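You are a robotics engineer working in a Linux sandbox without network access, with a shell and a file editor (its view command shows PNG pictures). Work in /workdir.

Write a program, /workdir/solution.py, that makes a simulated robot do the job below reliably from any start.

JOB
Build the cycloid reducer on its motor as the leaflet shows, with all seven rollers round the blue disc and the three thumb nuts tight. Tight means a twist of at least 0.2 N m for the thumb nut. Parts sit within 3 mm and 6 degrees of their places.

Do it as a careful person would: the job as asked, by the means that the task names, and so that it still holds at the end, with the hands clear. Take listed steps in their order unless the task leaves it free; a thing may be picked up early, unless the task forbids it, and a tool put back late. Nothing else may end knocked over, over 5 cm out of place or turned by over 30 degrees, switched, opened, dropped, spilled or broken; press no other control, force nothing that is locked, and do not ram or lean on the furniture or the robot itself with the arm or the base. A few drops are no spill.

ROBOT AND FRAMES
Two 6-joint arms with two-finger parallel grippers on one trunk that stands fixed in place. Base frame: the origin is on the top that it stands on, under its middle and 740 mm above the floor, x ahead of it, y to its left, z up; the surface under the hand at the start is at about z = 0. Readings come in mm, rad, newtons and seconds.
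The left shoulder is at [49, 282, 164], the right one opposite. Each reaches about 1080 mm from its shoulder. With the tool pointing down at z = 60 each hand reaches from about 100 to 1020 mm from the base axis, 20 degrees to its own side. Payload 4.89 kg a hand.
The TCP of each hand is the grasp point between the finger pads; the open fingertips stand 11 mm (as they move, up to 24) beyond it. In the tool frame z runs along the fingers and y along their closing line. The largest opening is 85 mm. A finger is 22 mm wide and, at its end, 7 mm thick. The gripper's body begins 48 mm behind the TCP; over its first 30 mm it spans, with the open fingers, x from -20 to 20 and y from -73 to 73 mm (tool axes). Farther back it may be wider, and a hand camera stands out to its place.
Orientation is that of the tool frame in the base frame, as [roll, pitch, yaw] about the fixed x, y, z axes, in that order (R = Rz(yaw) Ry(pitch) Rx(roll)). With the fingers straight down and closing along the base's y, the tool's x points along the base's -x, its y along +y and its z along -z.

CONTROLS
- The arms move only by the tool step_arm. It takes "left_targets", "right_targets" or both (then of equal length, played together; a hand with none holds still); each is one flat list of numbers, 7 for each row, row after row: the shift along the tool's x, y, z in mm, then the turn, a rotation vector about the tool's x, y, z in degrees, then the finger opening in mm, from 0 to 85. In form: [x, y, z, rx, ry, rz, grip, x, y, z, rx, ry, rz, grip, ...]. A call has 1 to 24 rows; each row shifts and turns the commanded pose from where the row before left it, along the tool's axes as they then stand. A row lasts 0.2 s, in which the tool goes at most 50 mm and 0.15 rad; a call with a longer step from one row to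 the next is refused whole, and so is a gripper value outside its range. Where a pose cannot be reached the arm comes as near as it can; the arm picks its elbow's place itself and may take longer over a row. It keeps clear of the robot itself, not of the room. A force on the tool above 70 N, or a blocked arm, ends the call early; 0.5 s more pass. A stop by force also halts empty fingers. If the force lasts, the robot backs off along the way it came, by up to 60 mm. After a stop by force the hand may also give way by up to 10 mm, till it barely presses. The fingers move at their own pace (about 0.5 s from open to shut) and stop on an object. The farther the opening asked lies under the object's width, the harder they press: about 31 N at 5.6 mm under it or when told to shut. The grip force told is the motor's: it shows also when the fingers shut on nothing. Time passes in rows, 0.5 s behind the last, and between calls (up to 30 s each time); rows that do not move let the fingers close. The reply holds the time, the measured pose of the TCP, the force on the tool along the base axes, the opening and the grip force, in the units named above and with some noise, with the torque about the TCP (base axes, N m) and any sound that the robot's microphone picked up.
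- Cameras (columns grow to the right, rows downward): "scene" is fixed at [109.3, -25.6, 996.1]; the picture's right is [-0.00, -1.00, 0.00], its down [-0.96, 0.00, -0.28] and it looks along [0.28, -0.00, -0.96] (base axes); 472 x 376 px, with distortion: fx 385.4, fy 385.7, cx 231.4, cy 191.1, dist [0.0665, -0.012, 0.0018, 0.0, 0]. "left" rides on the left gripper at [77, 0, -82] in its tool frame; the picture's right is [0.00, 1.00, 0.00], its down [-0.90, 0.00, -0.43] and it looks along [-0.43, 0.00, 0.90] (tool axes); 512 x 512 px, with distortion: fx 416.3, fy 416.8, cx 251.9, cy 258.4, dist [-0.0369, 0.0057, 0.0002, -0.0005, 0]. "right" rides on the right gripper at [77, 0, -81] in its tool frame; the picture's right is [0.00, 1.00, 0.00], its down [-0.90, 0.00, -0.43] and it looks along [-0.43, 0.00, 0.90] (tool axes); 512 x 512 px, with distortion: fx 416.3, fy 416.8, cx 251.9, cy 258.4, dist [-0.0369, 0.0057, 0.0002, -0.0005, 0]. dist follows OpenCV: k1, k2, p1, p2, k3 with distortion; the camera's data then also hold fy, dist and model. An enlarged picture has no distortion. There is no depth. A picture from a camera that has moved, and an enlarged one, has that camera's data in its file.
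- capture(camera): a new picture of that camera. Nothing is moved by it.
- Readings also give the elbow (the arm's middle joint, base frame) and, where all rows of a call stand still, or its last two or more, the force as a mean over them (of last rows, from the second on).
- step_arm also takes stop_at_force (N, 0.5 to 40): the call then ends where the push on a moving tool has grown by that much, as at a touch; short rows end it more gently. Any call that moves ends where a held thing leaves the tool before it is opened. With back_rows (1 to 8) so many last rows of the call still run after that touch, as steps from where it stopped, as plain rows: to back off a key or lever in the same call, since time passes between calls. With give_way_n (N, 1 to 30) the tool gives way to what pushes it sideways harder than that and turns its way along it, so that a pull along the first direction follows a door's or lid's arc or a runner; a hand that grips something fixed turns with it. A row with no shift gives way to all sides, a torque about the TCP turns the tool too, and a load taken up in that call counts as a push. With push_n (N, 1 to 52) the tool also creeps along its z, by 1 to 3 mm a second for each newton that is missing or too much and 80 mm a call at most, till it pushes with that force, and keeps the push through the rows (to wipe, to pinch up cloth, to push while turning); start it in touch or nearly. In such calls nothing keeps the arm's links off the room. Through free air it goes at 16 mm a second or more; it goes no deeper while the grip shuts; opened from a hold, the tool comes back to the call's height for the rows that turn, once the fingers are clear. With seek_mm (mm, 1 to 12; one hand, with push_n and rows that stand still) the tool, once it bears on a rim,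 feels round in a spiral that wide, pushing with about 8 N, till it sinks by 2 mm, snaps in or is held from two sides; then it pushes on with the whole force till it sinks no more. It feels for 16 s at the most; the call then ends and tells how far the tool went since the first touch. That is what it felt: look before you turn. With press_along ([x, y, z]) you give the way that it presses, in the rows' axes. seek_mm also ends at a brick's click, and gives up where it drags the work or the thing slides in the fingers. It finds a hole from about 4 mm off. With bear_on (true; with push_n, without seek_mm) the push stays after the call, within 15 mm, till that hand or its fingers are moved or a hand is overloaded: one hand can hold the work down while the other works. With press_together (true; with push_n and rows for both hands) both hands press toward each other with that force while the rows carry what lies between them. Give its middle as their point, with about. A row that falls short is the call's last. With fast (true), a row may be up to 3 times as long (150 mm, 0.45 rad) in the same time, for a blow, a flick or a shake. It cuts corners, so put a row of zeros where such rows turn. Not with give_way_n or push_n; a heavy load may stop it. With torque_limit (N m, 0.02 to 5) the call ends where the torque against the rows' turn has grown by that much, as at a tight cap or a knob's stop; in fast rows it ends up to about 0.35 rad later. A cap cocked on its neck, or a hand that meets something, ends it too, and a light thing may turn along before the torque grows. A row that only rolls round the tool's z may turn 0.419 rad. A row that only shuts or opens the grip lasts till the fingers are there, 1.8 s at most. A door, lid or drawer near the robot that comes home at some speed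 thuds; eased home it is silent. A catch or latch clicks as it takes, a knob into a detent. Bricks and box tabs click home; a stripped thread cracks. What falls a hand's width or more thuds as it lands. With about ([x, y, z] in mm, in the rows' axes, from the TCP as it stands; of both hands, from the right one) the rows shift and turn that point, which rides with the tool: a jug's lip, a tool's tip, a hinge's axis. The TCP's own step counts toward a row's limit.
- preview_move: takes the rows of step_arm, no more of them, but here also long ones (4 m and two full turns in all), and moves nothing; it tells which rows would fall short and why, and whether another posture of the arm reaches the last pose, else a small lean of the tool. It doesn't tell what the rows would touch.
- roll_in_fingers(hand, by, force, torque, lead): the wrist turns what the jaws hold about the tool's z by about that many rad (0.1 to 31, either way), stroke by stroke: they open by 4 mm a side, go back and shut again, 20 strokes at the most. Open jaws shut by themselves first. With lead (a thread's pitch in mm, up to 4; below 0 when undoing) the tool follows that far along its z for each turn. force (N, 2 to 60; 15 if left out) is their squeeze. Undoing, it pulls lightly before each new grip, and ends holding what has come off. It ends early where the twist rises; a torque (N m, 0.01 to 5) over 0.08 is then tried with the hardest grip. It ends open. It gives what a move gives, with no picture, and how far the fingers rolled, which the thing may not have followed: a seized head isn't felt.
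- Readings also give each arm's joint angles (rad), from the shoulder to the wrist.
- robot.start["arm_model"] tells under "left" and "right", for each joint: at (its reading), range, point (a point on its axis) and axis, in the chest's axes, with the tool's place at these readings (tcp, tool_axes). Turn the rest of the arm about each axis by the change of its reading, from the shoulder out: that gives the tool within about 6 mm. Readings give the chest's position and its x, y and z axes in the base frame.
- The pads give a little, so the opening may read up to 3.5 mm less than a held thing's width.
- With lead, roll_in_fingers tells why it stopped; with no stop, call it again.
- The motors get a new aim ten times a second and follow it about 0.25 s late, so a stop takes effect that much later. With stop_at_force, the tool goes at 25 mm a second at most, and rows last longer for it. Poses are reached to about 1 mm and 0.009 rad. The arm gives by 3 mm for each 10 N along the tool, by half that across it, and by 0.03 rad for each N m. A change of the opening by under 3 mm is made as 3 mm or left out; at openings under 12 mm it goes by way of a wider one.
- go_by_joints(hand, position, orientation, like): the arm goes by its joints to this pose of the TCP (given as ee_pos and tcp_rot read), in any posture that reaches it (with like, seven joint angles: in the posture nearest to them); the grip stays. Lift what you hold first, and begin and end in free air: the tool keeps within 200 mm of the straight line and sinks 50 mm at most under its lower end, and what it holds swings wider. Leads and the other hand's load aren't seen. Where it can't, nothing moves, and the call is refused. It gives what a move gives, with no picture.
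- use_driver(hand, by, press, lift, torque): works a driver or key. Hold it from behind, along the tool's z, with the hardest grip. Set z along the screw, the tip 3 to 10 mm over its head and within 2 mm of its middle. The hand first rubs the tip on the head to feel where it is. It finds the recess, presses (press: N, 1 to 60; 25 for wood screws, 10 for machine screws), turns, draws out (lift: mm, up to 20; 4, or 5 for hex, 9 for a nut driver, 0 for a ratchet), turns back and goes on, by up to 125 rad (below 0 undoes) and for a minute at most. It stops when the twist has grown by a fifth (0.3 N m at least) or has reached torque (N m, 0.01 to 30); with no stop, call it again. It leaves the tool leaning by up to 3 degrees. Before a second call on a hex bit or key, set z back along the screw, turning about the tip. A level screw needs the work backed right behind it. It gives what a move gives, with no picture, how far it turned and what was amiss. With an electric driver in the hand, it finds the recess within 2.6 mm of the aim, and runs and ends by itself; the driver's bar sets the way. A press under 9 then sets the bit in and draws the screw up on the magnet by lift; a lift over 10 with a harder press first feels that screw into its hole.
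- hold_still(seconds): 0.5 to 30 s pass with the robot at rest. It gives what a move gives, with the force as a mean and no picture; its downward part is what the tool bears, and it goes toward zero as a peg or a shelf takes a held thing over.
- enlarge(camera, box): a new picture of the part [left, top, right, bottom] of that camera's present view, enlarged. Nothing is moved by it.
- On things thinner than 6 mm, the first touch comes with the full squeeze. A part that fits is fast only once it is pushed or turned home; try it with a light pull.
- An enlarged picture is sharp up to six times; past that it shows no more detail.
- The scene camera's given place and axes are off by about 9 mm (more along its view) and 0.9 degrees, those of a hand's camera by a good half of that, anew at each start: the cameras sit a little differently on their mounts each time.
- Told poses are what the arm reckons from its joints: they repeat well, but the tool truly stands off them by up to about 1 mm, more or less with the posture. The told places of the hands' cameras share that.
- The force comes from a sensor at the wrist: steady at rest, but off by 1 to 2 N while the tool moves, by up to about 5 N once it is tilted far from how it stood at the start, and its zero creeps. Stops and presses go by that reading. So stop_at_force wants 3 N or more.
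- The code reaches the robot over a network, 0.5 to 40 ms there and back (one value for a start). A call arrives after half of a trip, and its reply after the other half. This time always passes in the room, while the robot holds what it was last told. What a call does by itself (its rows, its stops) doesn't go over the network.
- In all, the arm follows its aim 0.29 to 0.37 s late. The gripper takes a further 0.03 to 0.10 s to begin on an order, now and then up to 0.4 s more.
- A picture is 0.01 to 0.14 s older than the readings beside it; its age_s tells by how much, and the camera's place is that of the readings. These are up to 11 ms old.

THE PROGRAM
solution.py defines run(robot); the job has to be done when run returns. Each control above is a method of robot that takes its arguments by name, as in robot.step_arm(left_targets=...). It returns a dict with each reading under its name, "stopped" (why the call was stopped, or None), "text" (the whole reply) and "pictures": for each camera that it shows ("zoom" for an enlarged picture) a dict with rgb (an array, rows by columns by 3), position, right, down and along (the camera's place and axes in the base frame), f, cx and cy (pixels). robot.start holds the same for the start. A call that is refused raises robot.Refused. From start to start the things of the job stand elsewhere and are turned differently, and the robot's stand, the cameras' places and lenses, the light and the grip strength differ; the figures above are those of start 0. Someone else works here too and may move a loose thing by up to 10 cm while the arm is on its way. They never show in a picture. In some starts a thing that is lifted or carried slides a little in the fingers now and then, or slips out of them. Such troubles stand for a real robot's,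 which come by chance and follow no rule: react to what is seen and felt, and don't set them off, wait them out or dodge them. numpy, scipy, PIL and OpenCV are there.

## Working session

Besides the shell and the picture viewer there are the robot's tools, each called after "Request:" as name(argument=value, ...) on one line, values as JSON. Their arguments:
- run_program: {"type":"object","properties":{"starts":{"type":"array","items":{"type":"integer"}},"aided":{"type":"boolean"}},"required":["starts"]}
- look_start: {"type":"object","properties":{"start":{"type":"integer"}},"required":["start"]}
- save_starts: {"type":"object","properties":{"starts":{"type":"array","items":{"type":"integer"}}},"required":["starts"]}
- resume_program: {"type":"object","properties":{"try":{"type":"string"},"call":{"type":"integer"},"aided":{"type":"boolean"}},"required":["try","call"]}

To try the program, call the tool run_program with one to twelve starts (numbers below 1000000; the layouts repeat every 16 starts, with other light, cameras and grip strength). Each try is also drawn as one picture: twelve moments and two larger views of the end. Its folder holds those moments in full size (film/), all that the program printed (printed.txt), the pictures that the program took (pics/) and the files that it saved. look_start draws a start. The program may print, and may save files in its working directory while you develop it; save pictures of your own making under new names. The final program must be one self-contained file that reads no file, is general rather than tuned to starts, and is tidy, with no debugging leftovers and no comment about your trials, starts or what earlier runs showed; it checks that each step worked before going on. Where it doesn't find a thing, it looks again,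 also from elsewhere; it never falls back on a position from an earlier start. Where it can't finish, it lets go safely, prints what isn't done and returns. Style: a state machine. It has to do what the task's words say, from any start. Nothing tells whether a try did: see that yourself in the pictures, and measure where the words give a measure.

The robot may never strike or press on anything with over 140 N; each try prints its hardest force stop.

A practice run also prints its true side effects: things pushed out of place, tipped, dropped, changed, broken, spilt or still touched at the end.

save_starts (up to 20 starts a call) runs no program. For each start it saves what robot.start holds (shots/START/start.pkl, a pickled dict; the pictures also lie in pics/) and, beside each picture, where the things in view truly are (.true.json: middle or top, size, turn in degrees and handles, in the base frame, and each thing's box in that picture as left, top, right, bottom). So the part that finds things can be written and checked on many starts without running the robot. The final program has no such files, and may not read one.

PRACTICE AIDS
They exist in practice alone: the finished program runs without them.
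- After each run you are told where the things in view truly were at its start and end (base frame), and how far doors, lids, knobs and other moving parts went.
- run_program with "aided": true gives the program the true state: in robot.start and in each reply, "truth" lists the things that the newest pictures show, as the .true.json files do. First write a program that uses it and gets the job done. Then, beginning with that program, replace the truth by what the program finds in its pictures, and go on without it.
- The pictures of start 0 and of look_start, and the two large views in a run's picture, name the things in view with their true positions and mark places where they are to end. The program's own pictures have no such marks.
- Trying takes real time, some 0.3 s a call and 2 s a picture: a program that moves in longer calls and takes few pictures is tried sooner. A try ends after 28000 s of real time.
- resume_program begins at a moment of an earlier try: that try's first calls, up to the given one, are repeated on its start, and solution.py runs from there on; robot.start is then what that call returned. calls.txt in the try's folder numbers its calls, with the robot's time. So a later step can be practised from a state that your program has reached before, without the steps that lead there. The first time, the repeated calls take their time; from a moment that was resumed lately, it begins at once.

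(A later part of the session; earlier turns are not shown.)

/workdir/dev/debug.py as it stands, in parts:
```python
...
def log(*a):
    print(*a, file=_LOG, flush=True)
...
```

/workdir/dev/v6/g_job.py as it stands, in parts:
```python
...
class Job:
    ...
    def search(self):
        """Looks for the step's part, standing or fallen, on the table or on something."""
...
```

```bash
cd /workdir; ls runs/032_start108; for r in 100 101 102 103 104 106 107 109 110 111; do echo == $r; grep -i "roll_in" runs/032_start$r/log.txt | cut -c1-330; done; cat dev/debug.py
```

```text
calls.txt
film
film.png
log.txt
pics
pics.pkl
printed.txt
solution.py
== 100
   #503 t748/1691 r roll_in_fingers hand=right by=31 forc=15 torq=0.3 lead=1.0 w38.8 F[-0.3  0.1  0.3] at [347.  -7. 114.]  fingers rolled: 18.5 | strokes: 7
   #505 t817/1983 r roll_in_fingers hand=right by=31 forc=15 torq=0.3 lead=1.0 w38.4 F[-0.2  0.4  0.4] at [348.  -7. 113.]  fingers rolled: 18.5 | strokes: 7
   #507 t836/2054 r roll_in_fingers hand=right by=31 forc=15 torq=0.3 lead=1.0 w38.4 F[-0.1  0.   0.3] at [347.  -7. 113.]  fingers rolled: 1.396 | strokes: 3 | stopped: the twist at the wrist rose to the torque asked for
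   #530 t924/2362 r roll_in_fingers hand=right by=31 forc=15 torq=0.3 lead=1.0 w38.8 F[0.1 0.4 0.4] at [255.  42. 117.]  fingers rolled: 18.326 | strokes: 7
   #532 t994/2655 r roll_in_fingers hand=right by=31 forc=15 torq=0.3 lead=1.0 w38.4 F[-0.2  0.   0.6] at [254.  41. 114.]  fingers rolled: 18.326 | strokes: 7
   #534 t1013/2747 r roll_in_fingers hand=right by=31 forc=15 torq=0.3 lead=1.0 w38.4 F[0.2 0.1 0.6] at [254.  41. 114.]  fingers rolled: 1.379 | strokes: 3 | stopped: the twist at the wrist rose to the torque asked for
   #563 t1118/3141 l roll_in_fingers hand=left by=31 forc=15 torq=0.3 lead=1.0 w38.1 F[ 0.  -0.6  0.1] at [259. -62. 114.]  fingers rolled: 18.326 | strokes: 7
   #565 t1188/3445 l roll_in_fingers hand=left by=31 forc=15 torq=0.3 lead=1.0 w38.4 F[ 0.5 -1.7 -0.4] at [258. -62. 113.]  fingers rolled: 18.326 | strokes: 7
   #567 t1208/3536 l roll_in_fingers hand=left by=31 forc=15 torq=0.3 lead=1.0 w38.4 F[ 0.4 -0.7 -0.7] at [258. -62. 113.]  fingers rolled: 1.379 | strokes: 3 | stopped: the twist at the wrist rose to the torque asked for
== 101
   #424 t590/1556 r roll_in_fingers hand=right by=31 forc=15 torq=0.3 lead=1.0 w38.5 F[-0.6  0.6  0.1] at [342. -85. 116.]  fingers rolled: 18.326 | strokes: 7
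   #426 t658/1930 r roll_in_fingers hand=right by=31 forc=15 torq=0.3 lead=1.0 w38.5 F[-0.2  0.9 -0.2] at [342. -86. 113.]  fingers rolled: 18.326 | strokes: 7
   #428 t678/2026 r roll_in_fingers hand=right by=31 forc=15 torq=0.3 lead=1.0 w38.5 F[-0.1  0.7  0.1] at [342. -85. 113.]  fingers rolled: 1.379 | strokes: 3 | stopped: the twist at the wrist rose to the torque asked for
   #451 t765/2432 r roll_in_fingers hand=right by=31 forc=15 torq=0.3 lead=1.0 w38.5 F[-0.6  0.6 -0.2] at [249. -39. 116.]  fingers rolled: 18.326 | strokes: 7
   #453 t834/2858 r roll_in_fingers hand=right by=31 forc=15 torq=0.3 lead=1.0 w38.5 F[ 0.   1.  -0.4] at [248. -39. 112.]  fingers rolled: 18.326 | strokes: 7
   #455 t854/2963 r roll_in_fingers hand=right by=31 forc=15 torq=0.3 lead=1.0 w38.5 F[ 0.   0.4 -0.1] at [248. -38. 114.]  fingers rolled: 1.379 | strokes: 3 | stopped: the twist at the wrist rose to the torque asked for
   #478 t941/3387 r roll_in_fingers hand=right by=31 forc=15 torq=0.3 lead=1.0 w38.5 F[-0.3  0.5  0. ] at [ 254. -144.  116.]  fingers rolled: 18.326 | strokes: 7
   #480 t1010/3760 r roll_in_fingers hand=right by=31 forc=15 torq=0.3 lead=1.0 w38.5 F[-0.4  0.9  0. ] at [ 254. -143.  114.]  fingers rolled: 18.326 | strokes: 7
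   #482 t1029/3866 r roll_in_fingers hand=right by=31 forc=15 torq=0.3 lead=1.0 w38.5 F[-0.5  1.1  0.5] at [ 254. -144.  113.]  fingers rolled: 1.379 | strokes: 3 | stopped: the twist at the wrist rose to the torque asked for
== 102
   #407 t597/1535 l roll_in_fingers hand=left by=31 forc=15 torq=0.3 lead=1.0 w38.8 F[-0.3  0.1  0.2] at [331. -58. 115.]  fingers rolled: 18.326 | strokes: 7
   #409 t667/1893 l roll_in_fingers hand=left by=31 forc=15 torq=0.3 lead=1.0 w38.8 F[-0.6  0.4  0.4] at [331. -58. 112.]  fingers rolled: 18.326 | strokes: 7
   #411 t740/2263 l roll_in_fingers hand=left by=31 forc=15 torq=0.3 lead=1.0 w39.2 F[-0.4 -0.5  0.3] at [330. -58. 112.]  fingers rolled: 9.913 | strokes: 9
   #413 t754/2336 l roll_in_fingers hand=left by=31 forc=15 torq=0.3 lead=1.0 w38.4 F[-0.7 -0.1  0.8] at [330. -58. 112.]  fingers rolled: 0.14 | strokes: 2 | stopped: the twist at the wrist rose to the torque asked for
   #454 t870/2815 l roll_in_fingers hand=left by=31 forc=15 torq=0.3 lead=1.0 w38.4 F[-0.9 -0.3  0.3] at [434. -68. 116.]  fingers rolled: 18.5 | strokes: 7
   #456 t940/3208 l roll_in_fingers hand=left by=31 forc=15 torq=0.3 lead=1.0 w38.8 F[-0.4 -0.3  0.3] at [434. -68. 113.]  fingers rolled: 18.5 | strokes: 7
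   #458 t972/3357 l roll_in_fingers hand=left by=31 forc=15 torq=0.3 lead=1.0 w39.6 F[-0.4 -0.4  0.8] at [434. -68. 112.]  fingers rolled: 3.264 | strokes: 4 | stopped: the twist at the wrist rose to the torque asked for
   #487 t1079/3759 r roll_in_fingers hand=right by=31 forc=15 torq=0.3 lead=1.0 w38.4 F[-0.9 -0.3  0.7] at [391.  27. 116.]  fingers rolled: 18.326 | strokes: 7
   #489 t1148/4145 r roll_in_fingers hand=right by=31 forc=15 torq=0.3 lead=1.0 w38.4 F[-0.6  0.1  0.4] at [390.  27. 113.]  fingers rolled: 18.326 | strokes: 7
   #491 t1203/4443 r roll_in_fingers hand=right by=31 forc=15 torq=0.3 lead=1.0 w38.4 F[-1.2 -0.3  0.3] at [390.  27. 112.]  fingers rolled: 3.7 | strokes: 7 | stopped: the twist at the wrist rose to the torque asked for
== 103
   #447 t653/1698 r roll_in_fingers hand=right by=31 forc=15 torq=0.3 lead=1.0 w38.7 F[-0.3  0.6  0.3] at [356. -78. 116.]  fingers rolled: 18.326 | strokes: 7
   #449 t721/2042 r roll_in_fingers hand=right by=31 forc=15 torq=0.3 lead=1.0 w38.7 F[0.3 0.8 0. ] at [357. -78. 112.]  fingers rolled: 18.326 | strokes: 7
   #451 t741/2135 r roll_in_fingers hand=right by=31 forc=15 torq=0.3 lead=1.0 w39.3 F[-0.5  1.   0.4] at [357. -78. 114.]  fingers rolled: 1.379 | strokes: 3 | stopped: the twist at the wrist rose to the torque asked for
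   #474 t829/2576 r roll_in_fingers hand=right by=31 forc=15 torq=0.3 lead=1.0 w38.4 F[-0.5  1.   0. ] at [269. -21. 116.]  fingers rolled: 18.326 | strokes: 7
   #476 t898/2965 r roll_in_fingers hand=right by=31 forc=15 torq=0.3 lead=1.0 w38.4 F[0.  0.3 0.5] at [269. -21. 113.]  fingers rolled: 18.326 | strokes: 7
   #478 t918/3076 r roll_in_fingers hand=right by=31 forc=15 torq=0.3 lead=1.0 w38.4 F[0.1 0.4 0.4] at [269. -22. 112.]  fingers rolled: 1.396 | strokes: 3 | stopped: the twist at the wrist rose to the torque asked for
   #501 t1006/3473 r roll_in_fingers hand=right by=31 forc=15 torq=0.3 lead=1.0 w38.4 F[0.6 0.9 0.6] at [ 263. -126.  116.]  fingers rolled: 18.326 | strokes: 7
   #503 t1074/3855 r roll_in_fingers hand=right by=31 forc=15 torq=0.3 lead=1.0 w38.4 F[ 0.3  1.4 -0.1] at [ 262. -126.  113.]  fingers rolled: 18.326 | strokes: 7
   #505 t1094/3963 r roll_in_fingers hand=right by=31 forc=15 torq=0.3 lead=1.0 w38.4 F[0.7 0.1 0. ] at [ 262. -126.  113.]  fingers rolled: 1.361 | strokes: 3 | stopped: the twist at the wrist rose to the torque asked for
== 104
   #569 t868/1966 l roll_in_fingers hand=left by=31 forc=15 torq=0.3 lead=1.0 w38.8 F[ 0.7  0.6 -1.2] at [351.  47. 116.]  fingers rolled: 18.5 | strokes: 7
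   #571 t936/2319 l roll_in_fingers hand=left by=31 forc=15 torq=0.3 lead=1.0 w38.4 F[ 1.   0.4 -0.8] at [351.  48. 113.]  fingers rolled: 18.5 | strokes: 7
   #573 t966/2477 l roll_in_fingers hand=left by=31 forc=15 torq=0.3 lead=1.0 w38.4 F[ 0.9  0.7 -1.2] at [351.  48. 113.]  fingers rolled: 2.827 | strokes: 4 | stopped: the twist at the wrist rose to the torque asked for
   #654 t1154/3075 l roll_in_fingers hand=left by=31 forc=15 torq=0.3 lead=1.0 w38.4 F[ 1.3  0.3 -0.4] at [259.  98. 115.]  fingers rolled: 18.151 | strokes: 7
   #656 t1222/3432 l roll_in_fingers hand=left by=31 forc=15 torq=0.3 lead=1.0 w38.4 F[ 1.   0.7 -1. ] at [259.  98. 114.]  fingers rolled: 18.151 | strokes: 7
   #658 t1241/3542 l roll_in_fingers hand=left by=31 forc=15 torq=0.3 lead=1.0 w39.1 F[-0.4  0.6 -0.8] at [259.  98. 112.]  fingers rolled: 1.71 | strokes: 3 | stopped: the twist at the wrist rose to the torque asked for
   #687 t1346/3898 r roll_in_fingers hand=right by=31 forc=15 torq=0.3 lead=1.0 w38.4 F[0.3 0.5 0. ] at [262.  -7. 116.]  fingers rolled: 18.326 | strokes: 7
   #689 t1415/4303 r roll_in_fingers hand=right by=31 forc=15 torq=0.3 lead=1.0 w38.4 F[-0.1  0.1  0.1] at [262.  -7. 112.]  fingers rolled: 18.326 | strokes: 7
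   #691 t1434/4400 r roll_in_fingers hand=right by=31 forc=15 torq=0.3 lead=1.0 w38.4 F[-0.1  0.3  0. ] at [262.  -7. 114.]  fingers rolled: 1.396 | strokes: 3 | stopped: the twist at the wrist rose to the torque asked for
== 106
   #440 t644/1414 r roll_in_fingers hand=right by=31 forc=15 torq=0.3 lead=1.0 w38.4 F[-0.1 -0.2 -0.3] at [338. -27. 117.]  fingers rolled: 18.326 | strokes: 7
   #442 t711/1688 r roll_in_fingers hand=right by=31 forc=15 torq=0.3 lead=1.0 w38.4 F[-0.5  0.1 -0.3] at [338. -27. 114.]  fingers rolled: 18.326 | strokes: 7
   #444 t788/1997 r roll_in_fingers hand=right by=31 forc=15 torq=0.3 lead=1.0 w38.4 F[-0.2  0.   0.2] at [338. -27. 109.]  fingers rolled: 6.283 | strokes: 10 | stopped: the twist at the wrist rose to the torque asked for
   #467 t872/2304 r roll_in_fingers hand=right by=31 forc=15 torq=0.3 lead=1.0 w38.4 F[-0.1 -0.1 -0.2] at [250.  30. 117.]  fingers rolled: 18.5 | strokes: 7
   #469 t940/2622 r roll_in_fingers hand=right by=31 forc=15 torq=0.3 lead=1.0 w39.0 F[-0.3 -0.4  0.1] at [250.  30. 111.]  fingers rolled: 18.5 | strokes: 7
   #471 t979/2785 r roll_in_fingers hand=right by=31 forc=15 torq=0.3 lead=1.0 w39.7 F[ 0.  -0.3 -0.1] at [250.  30. 113.]  fingers rolled: 3.159 | strokes: 5 | stopped: the twist at the wrist rose to the torque asked for
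   #512 t1089/3137 r roll_in_fingers hand=right by=31 forc=15 torq=0.3 lead=1.0 w38.7 F[-0.5  0.2  0. ] at [244. -74. 115.]  fingers rolled: 18.326 | strokes: 7
   #514 t1155/3419 r roll_in_fingers hand=right by=31 forc=15 torq=0.3 lead=1.0 w38.7 F[-0.8 -0.3  0. ] at [244. -75. 113.]  fingers rolled: 18.326 | strokes: 7
   #516 t1215/3687 r roll_in_fingers hand=right by=31 forc=15 torq=0.3 lead=1.0 w39.0 F[-0.4 -0.7 -0.4] at [243. -75. 110.]  fingers rolled: 3.683 | strokes: 8 | stopped: the twist at the wrist rose to the torque asked for
== 107
   #402 t590/1558 l roll_in_fingers hand=left by=31 forc=15 torq=0.3 lead=1.0 w38.4 F[-0.2 -0.4  0. ] at [306. -67. 116.]  fingers rolled: 18.326 | strokes: 7
   #404 t658/1931 l roll_in_fingers hand=left by=31 forc=15 torq=0.3 lead=1.0 w38.4 F[-0.3 -0.4  0.2] at [306. -68. 112.]  fingers rolled: 18.326 | strokes: 7
   #406 t680/2035 l roll_in_fingers hand=left by=31 forc=15 torq=0.3 lead=1.0 w38.7 F[ 0.  -0.3  0.6] at [306. -67. 113.]  fingers rolled: 1.92 | strokes: 3 | stopped: it turns too hard, or the strokes slip, at about 0.24 N m
   #430 t772/2459 l roll_in_fingers hand=left by=31 forc=15 torq=0.3 lead=1.0 w38.4 F[-0.1 -0.2  0.4] at [385.   0. 116.]  fingers rolled: 18.326 | strokes: 7
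   #432 t837/2850 l roll_in_fingers hand=left by=31 forc=15 torq=0.3 lead=1.0 w38.4 F[-0.1 -0.3 -0.1] at [385.   0. 114.]  fingers rolled: 18.326 | strokes: 7
   #434 t870/3020 l roll_in_fingers hand=left by=31 forc=15 torq=0.3 lead=1.0 w38.7 F[ 0.5 -0.2  0.1] at [386.  -0. 112.]  fingers rolled: 3.491 | strokes: 4 | stopped: the twist at the wrist rose to the torque asked for
   #464 t974/3493 r roll_in_fingers hand=right by=31 forc=15 torq=0.3 lead=1.0 w38.4 F[-1.2  0.9  0.2] at [287.  35. 116.]  fingers rolled: 18.5 | strokes: 7
   #466 t1043/3888 r roll_in_fingers hand=right by=31 forc=15 torq=0.3 lead=1.0 w39.6 F[-0.8  0.9  0. ] at [285.  34. 113.]  fingers rolled: 18.5 | strokes: 7
   #468 t1087/4145 r roll_in_fingers hand=right by=31 forc=15 torq=0.3 lead=1.0 w39.3 F[-0.6  0.9  0. ] at [285.  34. 110.]  fingers rolled: 5.044 | strokes: 6 | stopped: it turns too hard, or the strokes slip, at about 0.26 N m
== 109
   #404 t597/1547 l roll_in_fingers hand=left by=31 forc=15 torq=0.3 lead=1.0 w38.0 F[ 0.1 -1.1  0.2] at [349.  80. 116.]  fingers rolled: 18.326 | strokes: 7
   #406 t664/1905 l roll_in_fingers hand=left by=31 forc=15 torq=0.3 lead=1.0 w38.0 F[-0.1 -0.2  0.6] at [349.  80. 114.]  fingers rolled: 18.326 | strokes: 7
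   #408 t683/2005 l roll_in_fingers hand=left by=31 forc=15 torq=0.3 lead=1.0 w38.4 F[-0.4 -1.1  0.2] at [349.  80. 113.]  fingers rolled: 1.379 | strokes: 3 | stopped: the twist at the wrist rose to the torque asked for
   #431 t774/2408 l roll_in_fingers hand=left by=31 forc=15 torq=0.3 lead=1.0 w38.0 F[ 0.3 -0.4  0.4] at [257. 132. 116.]  fingers rolled: 18.326 | strokes: 7
   #433 t841/2781 l roll_in_fingers hand=left by=31 forc=15 torq=0.3 lead=1.0 w38.0 F[-0.4 -0.8  0. ] at [257. 132. 114.]  fingers rolled: 18.326 | strokes: 7
   #435 t860/2895 l roll_in_fingers hand=left by=31 forc=15 torq=0.3 lead=1.0 w38.4 F[ 0.1 -0.1  0.2] at [256. 132. 114.]  fingers rolled: 1.379 | strokes: 3 | stopped: the twist at the wrist rose to the torque asked for
   #458 t949/3375 l roll_in_fingers hand=left by=31 forc=15 torq=0.3 lead=1.0 w38.0 F[ 0.2 -0.6  0. ] at [257.  29. 114.]  fingers rolled: 18.326 | strokes: 7
   #460 t1017/3760 l roll_in_fingers hand=left by=31 forc=15 torq=0.3 lead=1.0 w38.0 F[ 0.  -0.1  0.3] at [256.  29. 112.]  fingers rolled: 18.326 | strokes: 7
   #462 t1036/3852 l roll_in_fingers hand=left by=31 forc=15 torq=0.3 lead=1.0 w38.4 F[ 0.  -0.2 -0.1] at [256.  29. 115.]  fingers rolled: 1.379 | strokes: 3 | stopped: the twist at the wrist rose to the torque asked for
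== 110
   #418 t617/1562 l roll_in_fingers hand=left by=31 forc=15 torq=0.3 lead=1.0 w38.6 F[ 0.1 -0.2  0.9] at [177. 115. 116.]  fingers rolled: 18.326 | strokes: 7
   #420 t685/1905 l roll_in_fingers hand=left by=31 forc=15 torq=0.3 lead=1.0 w38.6 F[-0.2 -0.2  0.8] at [176. 115. 112.]  fingers rolled: 18.326 | strokes: 7
   #422 t731/2126 l roll_in_fingers hand=left by=31 forc=15 torq=0.3 lead=1.0 w39.8 F[-0.1 -0.2  0.5] at [176. 116. 112.]  fingers rolled: 4.154 | strokes: 6 | stopped: the twist at the wrist rose to the torque asked for
   #445 t818/2527 l roll_in_fingers hand=left by=31 forc=15 torq=0.3 lead=1.0 w38.2 F[ 0.5 -0.1  0. ] at [145.  17. 117.]  fingers rolled: 18.326 | strokes: 7
   #447 t886/2897 l roll_in_fingers hand=left by=31 forc=15 torq=0.3 lead=1.0 w38.2 F[0.6 0.2 1. ] at [144.  17. 114.]  fingers rolled: 18.326 | strokes: 7
   #449 t919/3072 l roll_in_fingers hand=left by=31 forc=15 torq=0.3 lead=1.0 w38.2 F[ 0.8 -0.3  0.9] at [144.  17. 113.]  fingers rolled: 3.107 | strokes: 4 | stopped: the twist at the wrist rose to the torque asked for
   #478 t1023/3504 r roll_in_fingers hand=right by=31 forc=15 torq=0.3 lead=1.0 w38.2 F[-0.6  0.3  0.9] at [246.  38. 117.]  fingers rolled: 18.5 | strokes: 7
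   #480 t1091/3870 r roll_in_fingers hand=right by=31 forc=15 torq=0.3 lead=1.0 w39.4 F[-0.5  0.9  0.2] at [246.  38. 113.]  fingers rolled: 18.5 | strokes: 7
   #482 t1113/3979 r roll_in_fingers hand=right by=31 forc=15 torq=0.3 lead=1.0 w38.2 F[-0.4  0.7  0.3] at [246.  38. 113.]  fingers rolled: 1.885 | strokes: 3 | stopped: the twist at the wrist rose to the torque asked for
== 111
   #399 t593/1589 r roll_in_fingers hand=right by=31 forc=15 torq=0.3 lead=1.0 w38.5 F[0.  1.2 0.8] at [366. -70. 116.]  fingers rolled: 18.326 | strokes: 7
   #401 t662/1941 r roll_in_fingers hand=right by=31 forc=15 torq=0.3 lead=1.0 w38.5 F[ 0.2  0.6 -0.1] at [366. -71. 112.]  fingers rolled: 18.326 | strokes: 7
   #403 t681/2015 r roll_in_fingers hand=right by=31 forc=15 torq=0.3 lead=1.0 w38.5 F[0.3 0.1 0.5] at [366. -71. 114.]  fingers rolled: 1.396 | strokes: 3 | stopped: the twist at the wrist rose to the torque asked for
   #426 t769/2386 r roll_in_fingers hand=right by=31 forc=15 torq=0.3 lead=1.0 w38.7 F[0.5 1.1 0.3] at [279. -14. 117.]  fingers rolled: 18.326 | strokes: 7
   #428 t836/2752 r roll_in_fingers hand=right by=31 forc=15 torq=0.3 lead=1.0 w38.5 F[-0.7  0.5 -0.4] at [278. -15. 114.]  fingers rolled: 18.326 | strokes: 7
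   #430 t856/2856 r roll_in_fingers hand=right by=31 forc=15 torq=0.3 lead=1.0 w38.5 F[0.1 0.6 0.5] at [278. -14. 113.]  fingers rolled: 1.396 | strokes: 3 | stopped: the twist at the wrist rose to the torque asked for
   #453 t944/3240 r roll_in_fingers hand=right by=31 forc=15 torq=0.3 lead=1.0 w38.7 F[-0.4  0.6 -0.2] at [ 272. -118.  116.]  fingers rolled: 18.326 | strokes: 7
   #455 t1014/3595 r roll_in_fingers hand=right by=31 forc=15 torq=0.3 lead=1.0 w38.7 F[-0.3  0.3  0.7] at [ 272. -119.  114.]  fingers rolled: 18.326 | strokes: 7
   #457 t1033/3690 r roll_in_fingers hand=right by=31 forc=15 torq=0.3 lead=1.0 w38.5 F[0.4 0.2 0.9] at [ 272. -119.  114.]  fingers rolled: 1.396 | strokes: 3 | stopped: the twist at the wrist rose to the torque asked for


# ================= development only
import pickle, sys, time, traceback, inspect, os
np.set_printoptions(precision=2, suppress=True, linewidth=170)
_LOG = open('log.txt', 'w'); _PK = open('pics.pkl', 'wb'); _JOB = [None]; _N = [0]; _T0 = time.time(); _LASTPIC = [None]
def log(*a):
    print(*a, file=_LOG, flush=True)
def _rel(j):
    h = j.hand; s = j.step
    if s and j.held is not None and h.housing is not None:
        r = inverse(j.seat(s)) @ h.measured @ j.held
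        if np.abs(r[:3, 3]).max() < 45: return 'rel %s tilt %s yaw %.1f' % (r[:3, 3], r[:2, 2] * 57.3, wrap(yaw_of(r), s.period))
    return 'at %s' % h.measured[:3, 3].round()
class _Robot:
    def __init__(s, r): s._r = r; s.start = r.start; s.Refused = r.Refused
    def __getattr__(s, n):
        f = getattr(s._r, n)
        def g(**k):
            _N[0] += 1
            try: rep = f(**k)
            except Exception as e: log('   #%d REFUSED %s %s' % (_N[0], n, e)); raise
            s.reply = rep
            if n == 'preview_move':
                if 'fall short' in rep['text']: log('   #%d preview: %s' % (_N[0], rep['text'][:200].replace('\n', ' ').replace('hand would fall short', '').replace('the arm', '')))
            elif n not in ('enlarge', 'capture'):
                s._last = (_N[0], n, {a: b for a, b in k.items() if 'targets' not in a})
            return rep
        return g
_note = Hand.note
def _noted(self, reply, aim=None):
    _note(self, reply, aim); n, name, k = self.robot._last
    extra = ' | '.join(l for l in reply['text'].split('\n') if l.strip() and not re.match(r'(time|head|left_|right_|chest|truth|stops so far|(left|right) joints allow)', l))
    extra = re.sub(r'; the commanded pose.*', '', extra).replace('the force on the tool changed by as much as was asked', 'touch')
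    off = '' if aim is None or self.is_at(aim) else 'OFF%s%s' % ((inverse(aim) @ self.measured)[:3, 3].round(1), rotvec(inverse(aim) @ self.measured).round(1))
    log('   #%d t%.0f/%.0f %s %s %s w%.1f F%s %s %s %s' % (n, reply['time'], time.time() - _T0, self.name[0], name if name != 'step_arm' else '', ' '.join('%s=%s' % (a[:4], b) for a, b in k.items()), self.width, np.round(reply[self.name + '_wrist_force'], 1), _rel(_JOB[0]), off, extra[:300]))
Hand.note = _noted
_enl = Camera.enlarge
def _enlarge(self, middle, share):
    p = _enl(self, middle, share); j = _JOB[0]; p.n = _N[0]; p.state = j.state
    pickle.dump(('pic', dict(n=p.n, hand=self.name, jpg=cv2.imencode('.png', p.rgb.astype(np.uint8))[1], f=p.focal, c=p.middle, width=p.opening, tool=p.tool, tag=j.state,
                             step=j.steps.index(j.step) if j.step else 16, held=j.held, housing=j.hand.housing, truth=self.robot.reply.get('truth'))), _PK)
    return p
Camera.enlarge = _enlarge
LYING_CAM, LYING_CB, LYING_ROLLER, LYING_FLANGE, LYING_OB, LYING_NUT, UPTURNED_FLANGE, UPTURNED_NUT = FALLEN
_locate = locate
def locate(picture, shape, guesses, radius, spread=STANDING):
    pl, su = _locate(picture, shape, guesses, radius, spread)
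    if inspect.stack(0)[1].function not in ('find_parts', 'find_housing') and (picture.state != 'survey' or shape is SHAFT):
        r = inverse(guesses[0]) @ pl; name = next((k for k, v in globals().items() if v is shape or getattr(v, 'shape', 0) is shape), '?')
        pickle.dump(('fit', picture.n, name, pl, su), _PK)
        log('   pic %d %s: moved %s tilt %s yaw %.1f support %.2f' % (picture.n, name, apply(r, (0, 0, shape.level)) - (0, 0, shape.level), r[:2, 2] * 57.3, yaw_of(r), su))
    return pl, su
_fp = find_parts
def find_parts(pictures, wanted, is_vacant, floor=0.0):
    out = _fp(pictures, wanted, is_vacant, floor)
    if out: log('   found', [(('lying ' if p.kind.stands_as else '') + p.kind.name, *map(int, p.place[:3, 3].round()), round(p.support, 2)) for p in out])
    return out
_tri = triangulate
def triangulate(shape, sights):
    pl, su = _tri(shape, sights); log('   triangulated %s at %s lean %.1f yaw %.1f support %.2f' % ([p.n for p, _ in sights], pl[:3, 3], lean_of(pl), yaw_of(pl), su)); return pl, su
def _wrap(name):
    f = getattr(Job, name)
    def g(self):
        self.state = name; s = self.step
        log('%s %s %s' % (name.upper(), '%d %s' % (self.steps.index(s), s.kind.name) if s else '', '%s %s' % (self.hand.name, [float(v) for v in list(vars(self.grip).values())[:6]]) if name == 'approach' else ''))
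        try: return f(self)
        except Trouble as t: log('  TROUBLE', t); print('#%d/%s' % (_N[0], s and self.steps.index(s)), end=' '); raise
        finally:
            if name == 'survey': pickle.dump(('mounts', {h.name: (h.mount, getattr(h, 'housing', None)) for h in self.hands + [self.scene]}), _PK)
    g.__name__ = name; setattr(Job, name, g)
_names = [n for n in Job.__dict__ if not n.startswith('_')]
for _n in _names[_names.index('survey'):]:
    if inspect.isfunction(Job.__dict__[_n]) and len(inspect.signature(Job.__dict__[_n]).parameters) == 1: _wrap(_n)
def _main(j): j.run()
def run(robot):
    _JOB[0] = j = Job(_Robot(robot)); j.state = ''
    try: _main(j)
    except Exception: print(traceback.format_exc()[-600:]); log(traceback.format_exc())
    _PK.close()
```

```bash
cd /workdir; nproc; grep -n "no free spot" runs/032_start105/log.txt | head -2; n=$(grep -n "no free spot" runs/032_start105/log.txt | head -1 | cut -d: -f1); awk -v n=$n 'NR<=n' runs/032_start105/log.txt | grep -n "" | tail -n 160 | cut -c1-260 | awk 'NR<=45 || NR>152'; tail -3 runs/031_start2011/log.txt | cut -c1-200; grep -h roll_in runs/031_start2011/log.txt runs/030_start2010/log.txt | cut -c1-60 | head -12
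```

```text
2
574:  TROUBLE there is no free spot within reach
700:  TROUBLE there is no free spot within reach
415:   pic 431 NUT: moved [-0.01  0.01  0.  ] tilt [-0.29 -0.12] yaw -0.0 support 0.99
416:INSERT 14 thumb nut 
417:   #432 t730/2002 r   w25.3 F[ 0.  -0.1  0.1] rel [ 0.29  0.33 10.51] tilt [ 0.27 -0.05] yaw 0.1  
418:   #433 t731/2009 r  stop=5 w25.3 F[-0.4 -0.1  0. ] rel [0.08 0.15 6.41] tilt [ 0.27 -0.05] yaw -0.0  stopped in row 4 (right hand): touch
419:TIGHTEN 14 thumb nut 
420:   #434 t794/2347 r roll_in_fingers hand=right by=31 forc=15 torq=0.3 lead=1.0 w38.4 F[-0.1 -0.4 -0.2] at [244.   3. 117.]  fingers rolled: 18.326 | strokes: 7
421:   #435 t798/2354 r  stop=8 w38.4 F[0.3 0.2 0.1] at [243.   2. 115.]  
422:   #436 t861/2719 r roll_in_fingers hand=right by=31 forc=15 torq=0.3 lead=1.0 w38.4 F[-0.3  0.6  0.2] at [244.   2. 112.]  fingers rolled: 18.326 | strokes: 7
423:   #437 t866/2725 r  stop=8 w38.4 F[-0.3 -0.1  0. ] at [244.   2. 114.]  
424:   #438 t890/2874 r roll_in_fingers hand=right by=31 forc=15 torq=0.3 lead=1.0 w38.4 F[0. 0. 0.] at [243.   3. 113.]  fingers rolled: 1.85 | strokes: 4 | stopped: the twist at the wrist rose to the torque asked for
425:RELEASE 14 thumb nut 
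426:   #439 t891/2875 r   w38.4 F[-0.1  0.   0. ] at [243.   3. 113.]  
427:   #440 t893/2877 r   w38.4 F[ 0.  -0.3 -0.4] at [243.   3. 148.]  
428:CHECK 14 thumb nut 
429:   #442 t894/2880 r   w85.1 F[-0.8  0.3 -0.5] at [272. -37. 160.]  
430:   pic 443 COVER: moved [ 0.36 -0.4   0.  ] tilt [-0.  0.] yaw 0.3 support 0.89
431:   pic 444 NUT: moved [-0.13  0.27  0.  ] tilt [-0.  0.] yaw -0.0 support 0.99
432:   pic 445 STUD: moved [ 0.42 -0.29  0.  ] tilt [-0.  0.] yaw -0.0 support 1.00
433:CHOOSE 15 thumb nut 
434:   #446 preview: right : row 4, 6 (row 4:  would meet the robot's body; short by 8.0 mm and 0.052 rad; no clear posture reaches the last pose from here)
435:   #447 preview: right : row 6, 8 (row 6:  would meet the robot's body; short by 7.0 mm and 0.017 rad; no clear posture reaches the last pose from here)
436:   #448 preview: right : row 5, 6 (row 5:  would meet the robot's body; short by 143.0 mm and 0.0 rad; no clear posture reaches the last pose from here)
437:   #449 preview: right : row 6 (row 6:  would meet the robot's body; short by 15.0 mm and 0.0 rad; no clear posture reaches the last pose from here; it does with the tool turned by [-0.262,
438:   #450 preview: right : row 8 (row 8:  would meet the robot's body; short by 16.0 mm and 0.0 rad; no clear posture reaches the last pose from here; it does with the tool turned by [-0.262,
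439:   #451 preview: right : row 6 (row 6:  would meet the robot's body; short by 15.0 mm and 0.0 rad; no clear posture reaches the last pose from here; it does with the tool turned by [-0.262,
440:APPROACH 15 thumb nut right [26.0, 5.0, 60.0, 45.0, 7.0, 12.625]
441:   #454 t904/2898 r   w31.2 F[ 0.8 -2.2  0.2] at [ 126. -243.  138.]  
442:   #455 t906/2900 r   w31.2 F[ 1.  -2.2  0.4] at [ 105. -274.   55.]  
443:   pic 456 NUT: moved [0.87 0.09 0.  ] tilt [0. 0.] yaw -0.0 support 0.93
444:PICK 15 thumb nut 
445:   #457 t907/2903 r   w31.2 F[ 1.2 -2.5  0.5] at [ 102. -278.   50.]  
446:   #458 t909/2906 r  stop=8 w31.2 F[ 1.  -2.   1.1] at [  91. -298.   26.]  
447:   #459 t911/2909 r   w25.6 F[ 0.7 -2.2  1.1] at [  91. -298.   26.]  
448:   pic 460 NUT: moved [ 0.62 -0.42  0.  ] tilt [0.   0.01] yaw -0.0 support 0.99
449:   #461 t913/2915 r  stop=12 w25.6 F[ 0.5 -2.3 -0.4] at [  91. -298.   36.]  
450:PUT_DOWN 15 thumb nut 
451:   #462 preview: right : row 1, 2 (row 1:  would meet the robot's body; short by 36.0 mm and 0.0 rad; another posture of  reaches the last pose)
452:   #463 preview: right : row 1 (row 1:  would meet the robot's body; short by 109.0 mm and 0.0 rad; another posture of  reaches the last pose)
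453:   #464 preview: right : row 1, 2, 3 (row 1:  would meet the robot's body; short by 272.0 mm and 0.0 rad; another posture of  reaches the last pose)
454:   #465 preview: right : row 1 (row 1:  would meet the robot's body; short by 36.0 mm and 0.0 rad; another posture of  reaches the last pose)
455:   #466 preview: right : row 1 (row 1:  would meet the robot's body; short by 109.0 mm and 0.0 rad; another posture of  reaches the last pose)
456:   #467 preview: right : row 1, 2 (row 1:  would meet the robot's body; short by 272.0 mm and 0.0 rad; another posture of  reaches the last pose)
457:   #468 preview: right : row 1, 2, 3 (row 1:  would meet the robot's body; short by 36.0 mm and 0.0 rad; another posture of  reaches the last pose)
458:   #469 preview: right : row 1 (row 1:  would meet the robot's body; short by 109.0 mm and 0.0 rad; another posture of  reaches the last pose)
459:   #470 preview: right : row 1, 2, 3, 4 (row 1:  would meet the robot's body; short by 272.0 mm and 0.0 rad; another posture of  reaches the last pose)
567:   #578 preview: right : row 1, 2, 3, 4 (row 1:  would meet the robot's body; short by 272.0 mm and 0.0 rad; another posture of  reaches the last pose)
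568:   #579 preview: right : row 1, 2 (row 1:  would meet the robot's body; short by 36.0 mm and 0.0 rad; another posture of  reaches the last pose)
569:   #580 preview: right : row 1 (row 1:  would meet the robot's body; short by 109.0 mm and 0.0 rad; another posture of  reaches the last pose)
570:   #581 preview: right : row 1, 2, 3 (row 1:  would meet the robot's body; short by 272.0 mm and 0.0 rad; another posture of  reaches the last pose)
571:   #582 preview: right : row 1 (row 1:  would meet the robot's body; short by 36.0 mm and 0.0 rad; another posture of  reaches the last pose)
572:   #583 preview: right : row 1, 7, 8 (row 1:  would meet the robot's body; short by 109.0 mm and 0.0 rad; another posture of  reaches the last pose)
573:   #584 preview: right : row 1, 2, 3 (row 1:  would meet the robot's body; short by 272.0 mm and 0.0 rad; another posture of  reaches the last pose)
574:  TROUBLE there is no free spot within reach
   triangulated [613, 620] at [293.95 -41.4   83.39] lean 5.9 yaw -110.1 support 0.48
   triangulated [617, 620] at [290.34 -37.11 106.19] lean 2.7 yaw -112.2 support 0.60
  TROUBLE the roller is not to be seen
```

```bash
cd /workdir; grep -n "NUT\b" src/b_shapes.py | head; sed -n '/^class Grip/,/^class Kind/p' src/b_shapes.py; sed -n '/^NUT = /,+6p' src/b_shapes.py; grep -n "APPROACH 1[345]" -A1 runs/*start{9,25,105,108,2009}/log.txt 2>/dev/null | cut -c1-220 | head -60
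```

```text
264:NUT = Kind("thumb nut", 3, Shape(
270:LARGEST_FIRST = HOLDER, COVER, DISC, FLANGE, OUTPUT_BEARING, NUT, CAM_BEARING, CAM, ROLLER
277:    lying(NUT, is_brass, 9.5, Lying(13, 9.5, (13, 12.33, 5, 14), (7.5, 7.1, 0, 9))),
279:    upturned(NUT, is_brass, 5.5, Shape(
class Grip:
    """A way to hold a part: the tool is tilted about the fingers' closing line and moved aside across it."""

    width: float
    hold: float     # the fingertips' height over the part's foot
    yaw: float
    tilt: float = 0
    aside: float = 0
    cost: float = 0
    foot: np.ndarray = field(default_factory=pose)  # what it can be set down on, in the part's frame

    @property
    def opening(self):
        """How far the fingers are opened for it: less for a grip that is meant for a tight spot."""
        return self.width + (5 if self.cost else 10)

    @property
    def tool(self):
        """The tool's pose in the part's frame."""
        height = max(self.hold, 2 + abs((11 * np.sign(self.tilt) - self.aside) * np.sin(np.radians(self.tilt))))
        return (upright(0, 0, height, self.yaw) @ turn(y=self.tilt) @ shift(x=-self.aside)
                @ DOWN @ shift(z=-fingertip(self.width - 2)))


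def tilted_grips(width, hold, yaws, cost, *ways):
    """Grips for tight spots; each way is a tilt and a shift aside, and is taken to both sides."""
    return [Grip(width, hold, yaw, side * tilt, side * aside, cost + tilt / 8)
            for tilt, aside in ways for side in (1, -1) for yaw in yaws]


def standing_grips(width, hold, yaws=range(0, 360, 15)):
    return ([Grip(width, hold, yaw) for yaw in yaws]
            + tilted_grips(width, hold, yaws, 7, (15, 7), (30, 7), (45, 7), (60, 7))
            + tilted_grips(width, hold, yaws, 12, (20, -6)))


def turning_grips(width, hold, aside, foot, sides):
    """Steep grips from which a quarter turn about the closing line brings the point that is to be the foot down."""
    return [Grip(width, hold, side + yaw, tilt, aside * np.sign(tilt), foot=turn(z=side) @ shift(*foot) @ turn(y=90))
            for side in sides for yaw, tilt in ((0, 55), (180, -35))]


@dataclass(eq=False)
class Kind:
NUT = Kind("thumb nut", 3, Shape(
    14, [ring(12.33, 14, count=40), ring(3.75, 14, count=24)]), is_brass, 10, 13, 14, standing_grips(26, 5))
HOLDER = Kind("roller holder", 1, Shape(
    14, marks=[around(2, 0, line((63, -31, 14), (63, 31, 14), 14), line((61, 33, 14), (-61, 33, 14), 24))], period=180),
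    is_steel, 4, 71, 14, solids=[solid(1, 14, half=(62, 32))])

LARGEST_FIRST = HOLDER, COVER, DISC, FLANGE, OUTPUT_BEARING, NUT, CAM_BEARING, CAM, ROLLER
runs/032_start105/log.txt:372:APPROACH 13 thumb nut right [26.0, 5.0, 30.0, 0.0, 0.0, 0.0]
runs/032_start105/log.txt-373-   #395 t533/1107 r   w36.0 F[-0.1 -0.3 -0.2] at [389. -45.  69.]  
--
runs/032_start105/log.txt:403:APPROACH 14 thumb nut right [26.0, 5.0, 90.0, 0.0, 0.0, 0.0]
runs/032_start105/log.txt-404-   #422 t719/1984 r   w36.5 F[-0.3  0.   0.1] at [ 98. -64.  69.]  
--
runs/032_start105/log.txt:440:APPROACH 15 thumb nut right [26.0, 5.0, 60.0, 45.0, 7.0, 12.625]
runs/032_start105/log.txt-441-   #454 t904/2898 r   w31.2 F[ 0.8 -2.2  0.2] at [ 126. -243.  138.]  
--
runs/032_start108/log.txt:418:APPROACH 13 thumb nut right [26.0, 5.0, 0.0, 0.0, 0.0, 0.0]
runs/032_start108/log.txt-419-   #438 t528/1203 r   w36.0 F[ 0.3 -0.3  0.3] at [ 292. -277.   69.]  
--
runs/032_start108/log.txt:449:APPROACH 14 thumb nut right [26.0, 5.0, 330.0, 0.0, 0.0, 0.0]
runs/032_start108/log.txt-450-   #465 t726/2192 r   w36.3 F[0.  0.  0.4] at [ 449. -450.   69.]  
--
runs/032_start108/log.txt:489:APPROACH 15 thumb nut right [26.0, 5.0, 60.0, 45.0, 7.0, 12.625]
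runs/032_start108/log.txt-490-   #500 t1030/3750 r   w30.7 F[-1.6 -0.9  0.3] at [  98. -273.   55.]  
--
runs/032_start108/log.txt:508:APPROACH 15 thumb nut right [26.0, 5.0, 60.0, 0.0, 0.0, 0.0]
runs/032_start108/log.txt-509-   #519 t1054/3785 r   w36.0 F[-0.1  0.1  0.3] at [ 235. -226.   69.]  
--
runs/032_start108/log.txt:874:APPROACH 15 thumb nut right [26.0, 5.0, 45.0, 0.0, 0.0, 0.0]
runs/032_start108/log.txt-875-   #836 t2159/7129 r   w36.0 F[ 0.5 -0.2  0. ] at [297.  -8. 154.]  
--
runs/032_start108/log.txt:1165:APPROACH 15 thumb nut right [26.0, 5.0, 15.0, 0.0, 0.0, 0.0]
runs/032_start108/log.txt-1166-   #1090 t2854/8246 r   w36.3 F[ 0.3 -0.6  0.2] at [296.  -8. 153.]  
--
runs/032_start108/log.txt:1495:APPROACH 15 thumb nut right [26.0, 5.0, 75.0, 0.0, 0.0, 0.0]
runs/032_start108/log.txt-1496-   #1377 t3549/9315 r   w36.0 F[-0.1 -0.8 -0.1] at [296. -10. 154.]  
--
runs/032_start108/log.txt:1802:APPROACH 15 thumb nut right [26.0, 5.0, 105.0, 0.0, 0.0, 0.0]
runs/032_start108/log.txt-1803-   #1644 t4275/10346 r   w35.6 F[ 0.5 -0.9 -0.3] at [297.  -9. 158.]  
```

```bash
cd /workdir; python3 - <<'E'
import re,glob
for d in sorted(glob.glob('runs/02[3-9]_*')+glob.glob('runs/03*')):
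    try: L=open(d+'/log.txt').read().split('\n')
    except: continue
    step=-1;t=r=0;first={};last=(0,0)
    for l in L:
        m=re.match(r'[A-Z_]+ (\d+) ',l)
        if m:
            s=int(m[1])
            if s not in first: first[s]=(t,r)
        m=re.search(r' t(\d+)/(\d+) ',l)
        if m: t,r=int(m[1]),int(m[2])
    ks=sorted(first); du=[(first.get(k+1,(t,r))[0]-first[k][0],first.get(k+1,(t,r))[1]-first[k][1],k) for k in ks]
    p=open(d+'/printed.txt').read().strip().split('\n')[-1][-40:]
    print(d[5:],t,r,sorted(du)[-2:],p)
E
```

```text
025_start2009 469 673 [(469, 673, 0)] DONE 674.4165296554565
026_start2013 1003 1568 [(1003, 1568, 10)] FAILED 1573.9930274486542
027_start2012 585 808 [(585, 808, 0)] DONE 809.9264743328094
028_start2010 1172 1598 [(1172, 1598, 8)] FAILED 1600.3893792629242
029_start2010 1202 380 [(1202, 380, 8)] DONE 382.2437918186188
030_start2010 2363 2302 [(1181, 359, 8), (1182, 1943, 9)] FAILED 2304.7448551654816
031_start2011 2393 2060 [(2393, 2060, 9)] FAILED 2063.0202445983887
032_start100 1214 3545 [(176, 693, 14), (196, 792, 15)] The reducer is built.
032_start101 1036 3876 [(176, 940, 14), (177, 906, 15)] The reducer is built.
032_start102 1210 4453 [(234, 1090, 15), (246, 1210, 13)] The reducer is built.
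032_start103 1100 3973 [(177, 891, 15), (177, 937, 14)] The reducer is built.
032_start104 1440 4409 [(194, 860, 15), (275, 1066, 14)] The reducer is built.
032_start105 913 2915 [(182, 908, 14), (185, 879, 13)] Not done: thumb nut
032_start106 1222 3696 [(228, 836, 13), (238, 905, 15)] The reducer is built.
032_start107 1094 4154 [(189, 987, 14), (220, 1127, 15)] The reducer is built.
032_start108 4928 11319 [(303, 1559, 14), (3906, 7583, 15)] Not done: thumb nut
032_start109 1043 3863 [(177, 891, 14), (177, 962, 15)] The reducer is built.
032_start110 1119 3990 [(195, 912, 15), (201, 968, 13)] The reducer is built.
032_start111 1040 3698 [(175, 841, 14), (179, 837, 15)] The reducer is built.
```

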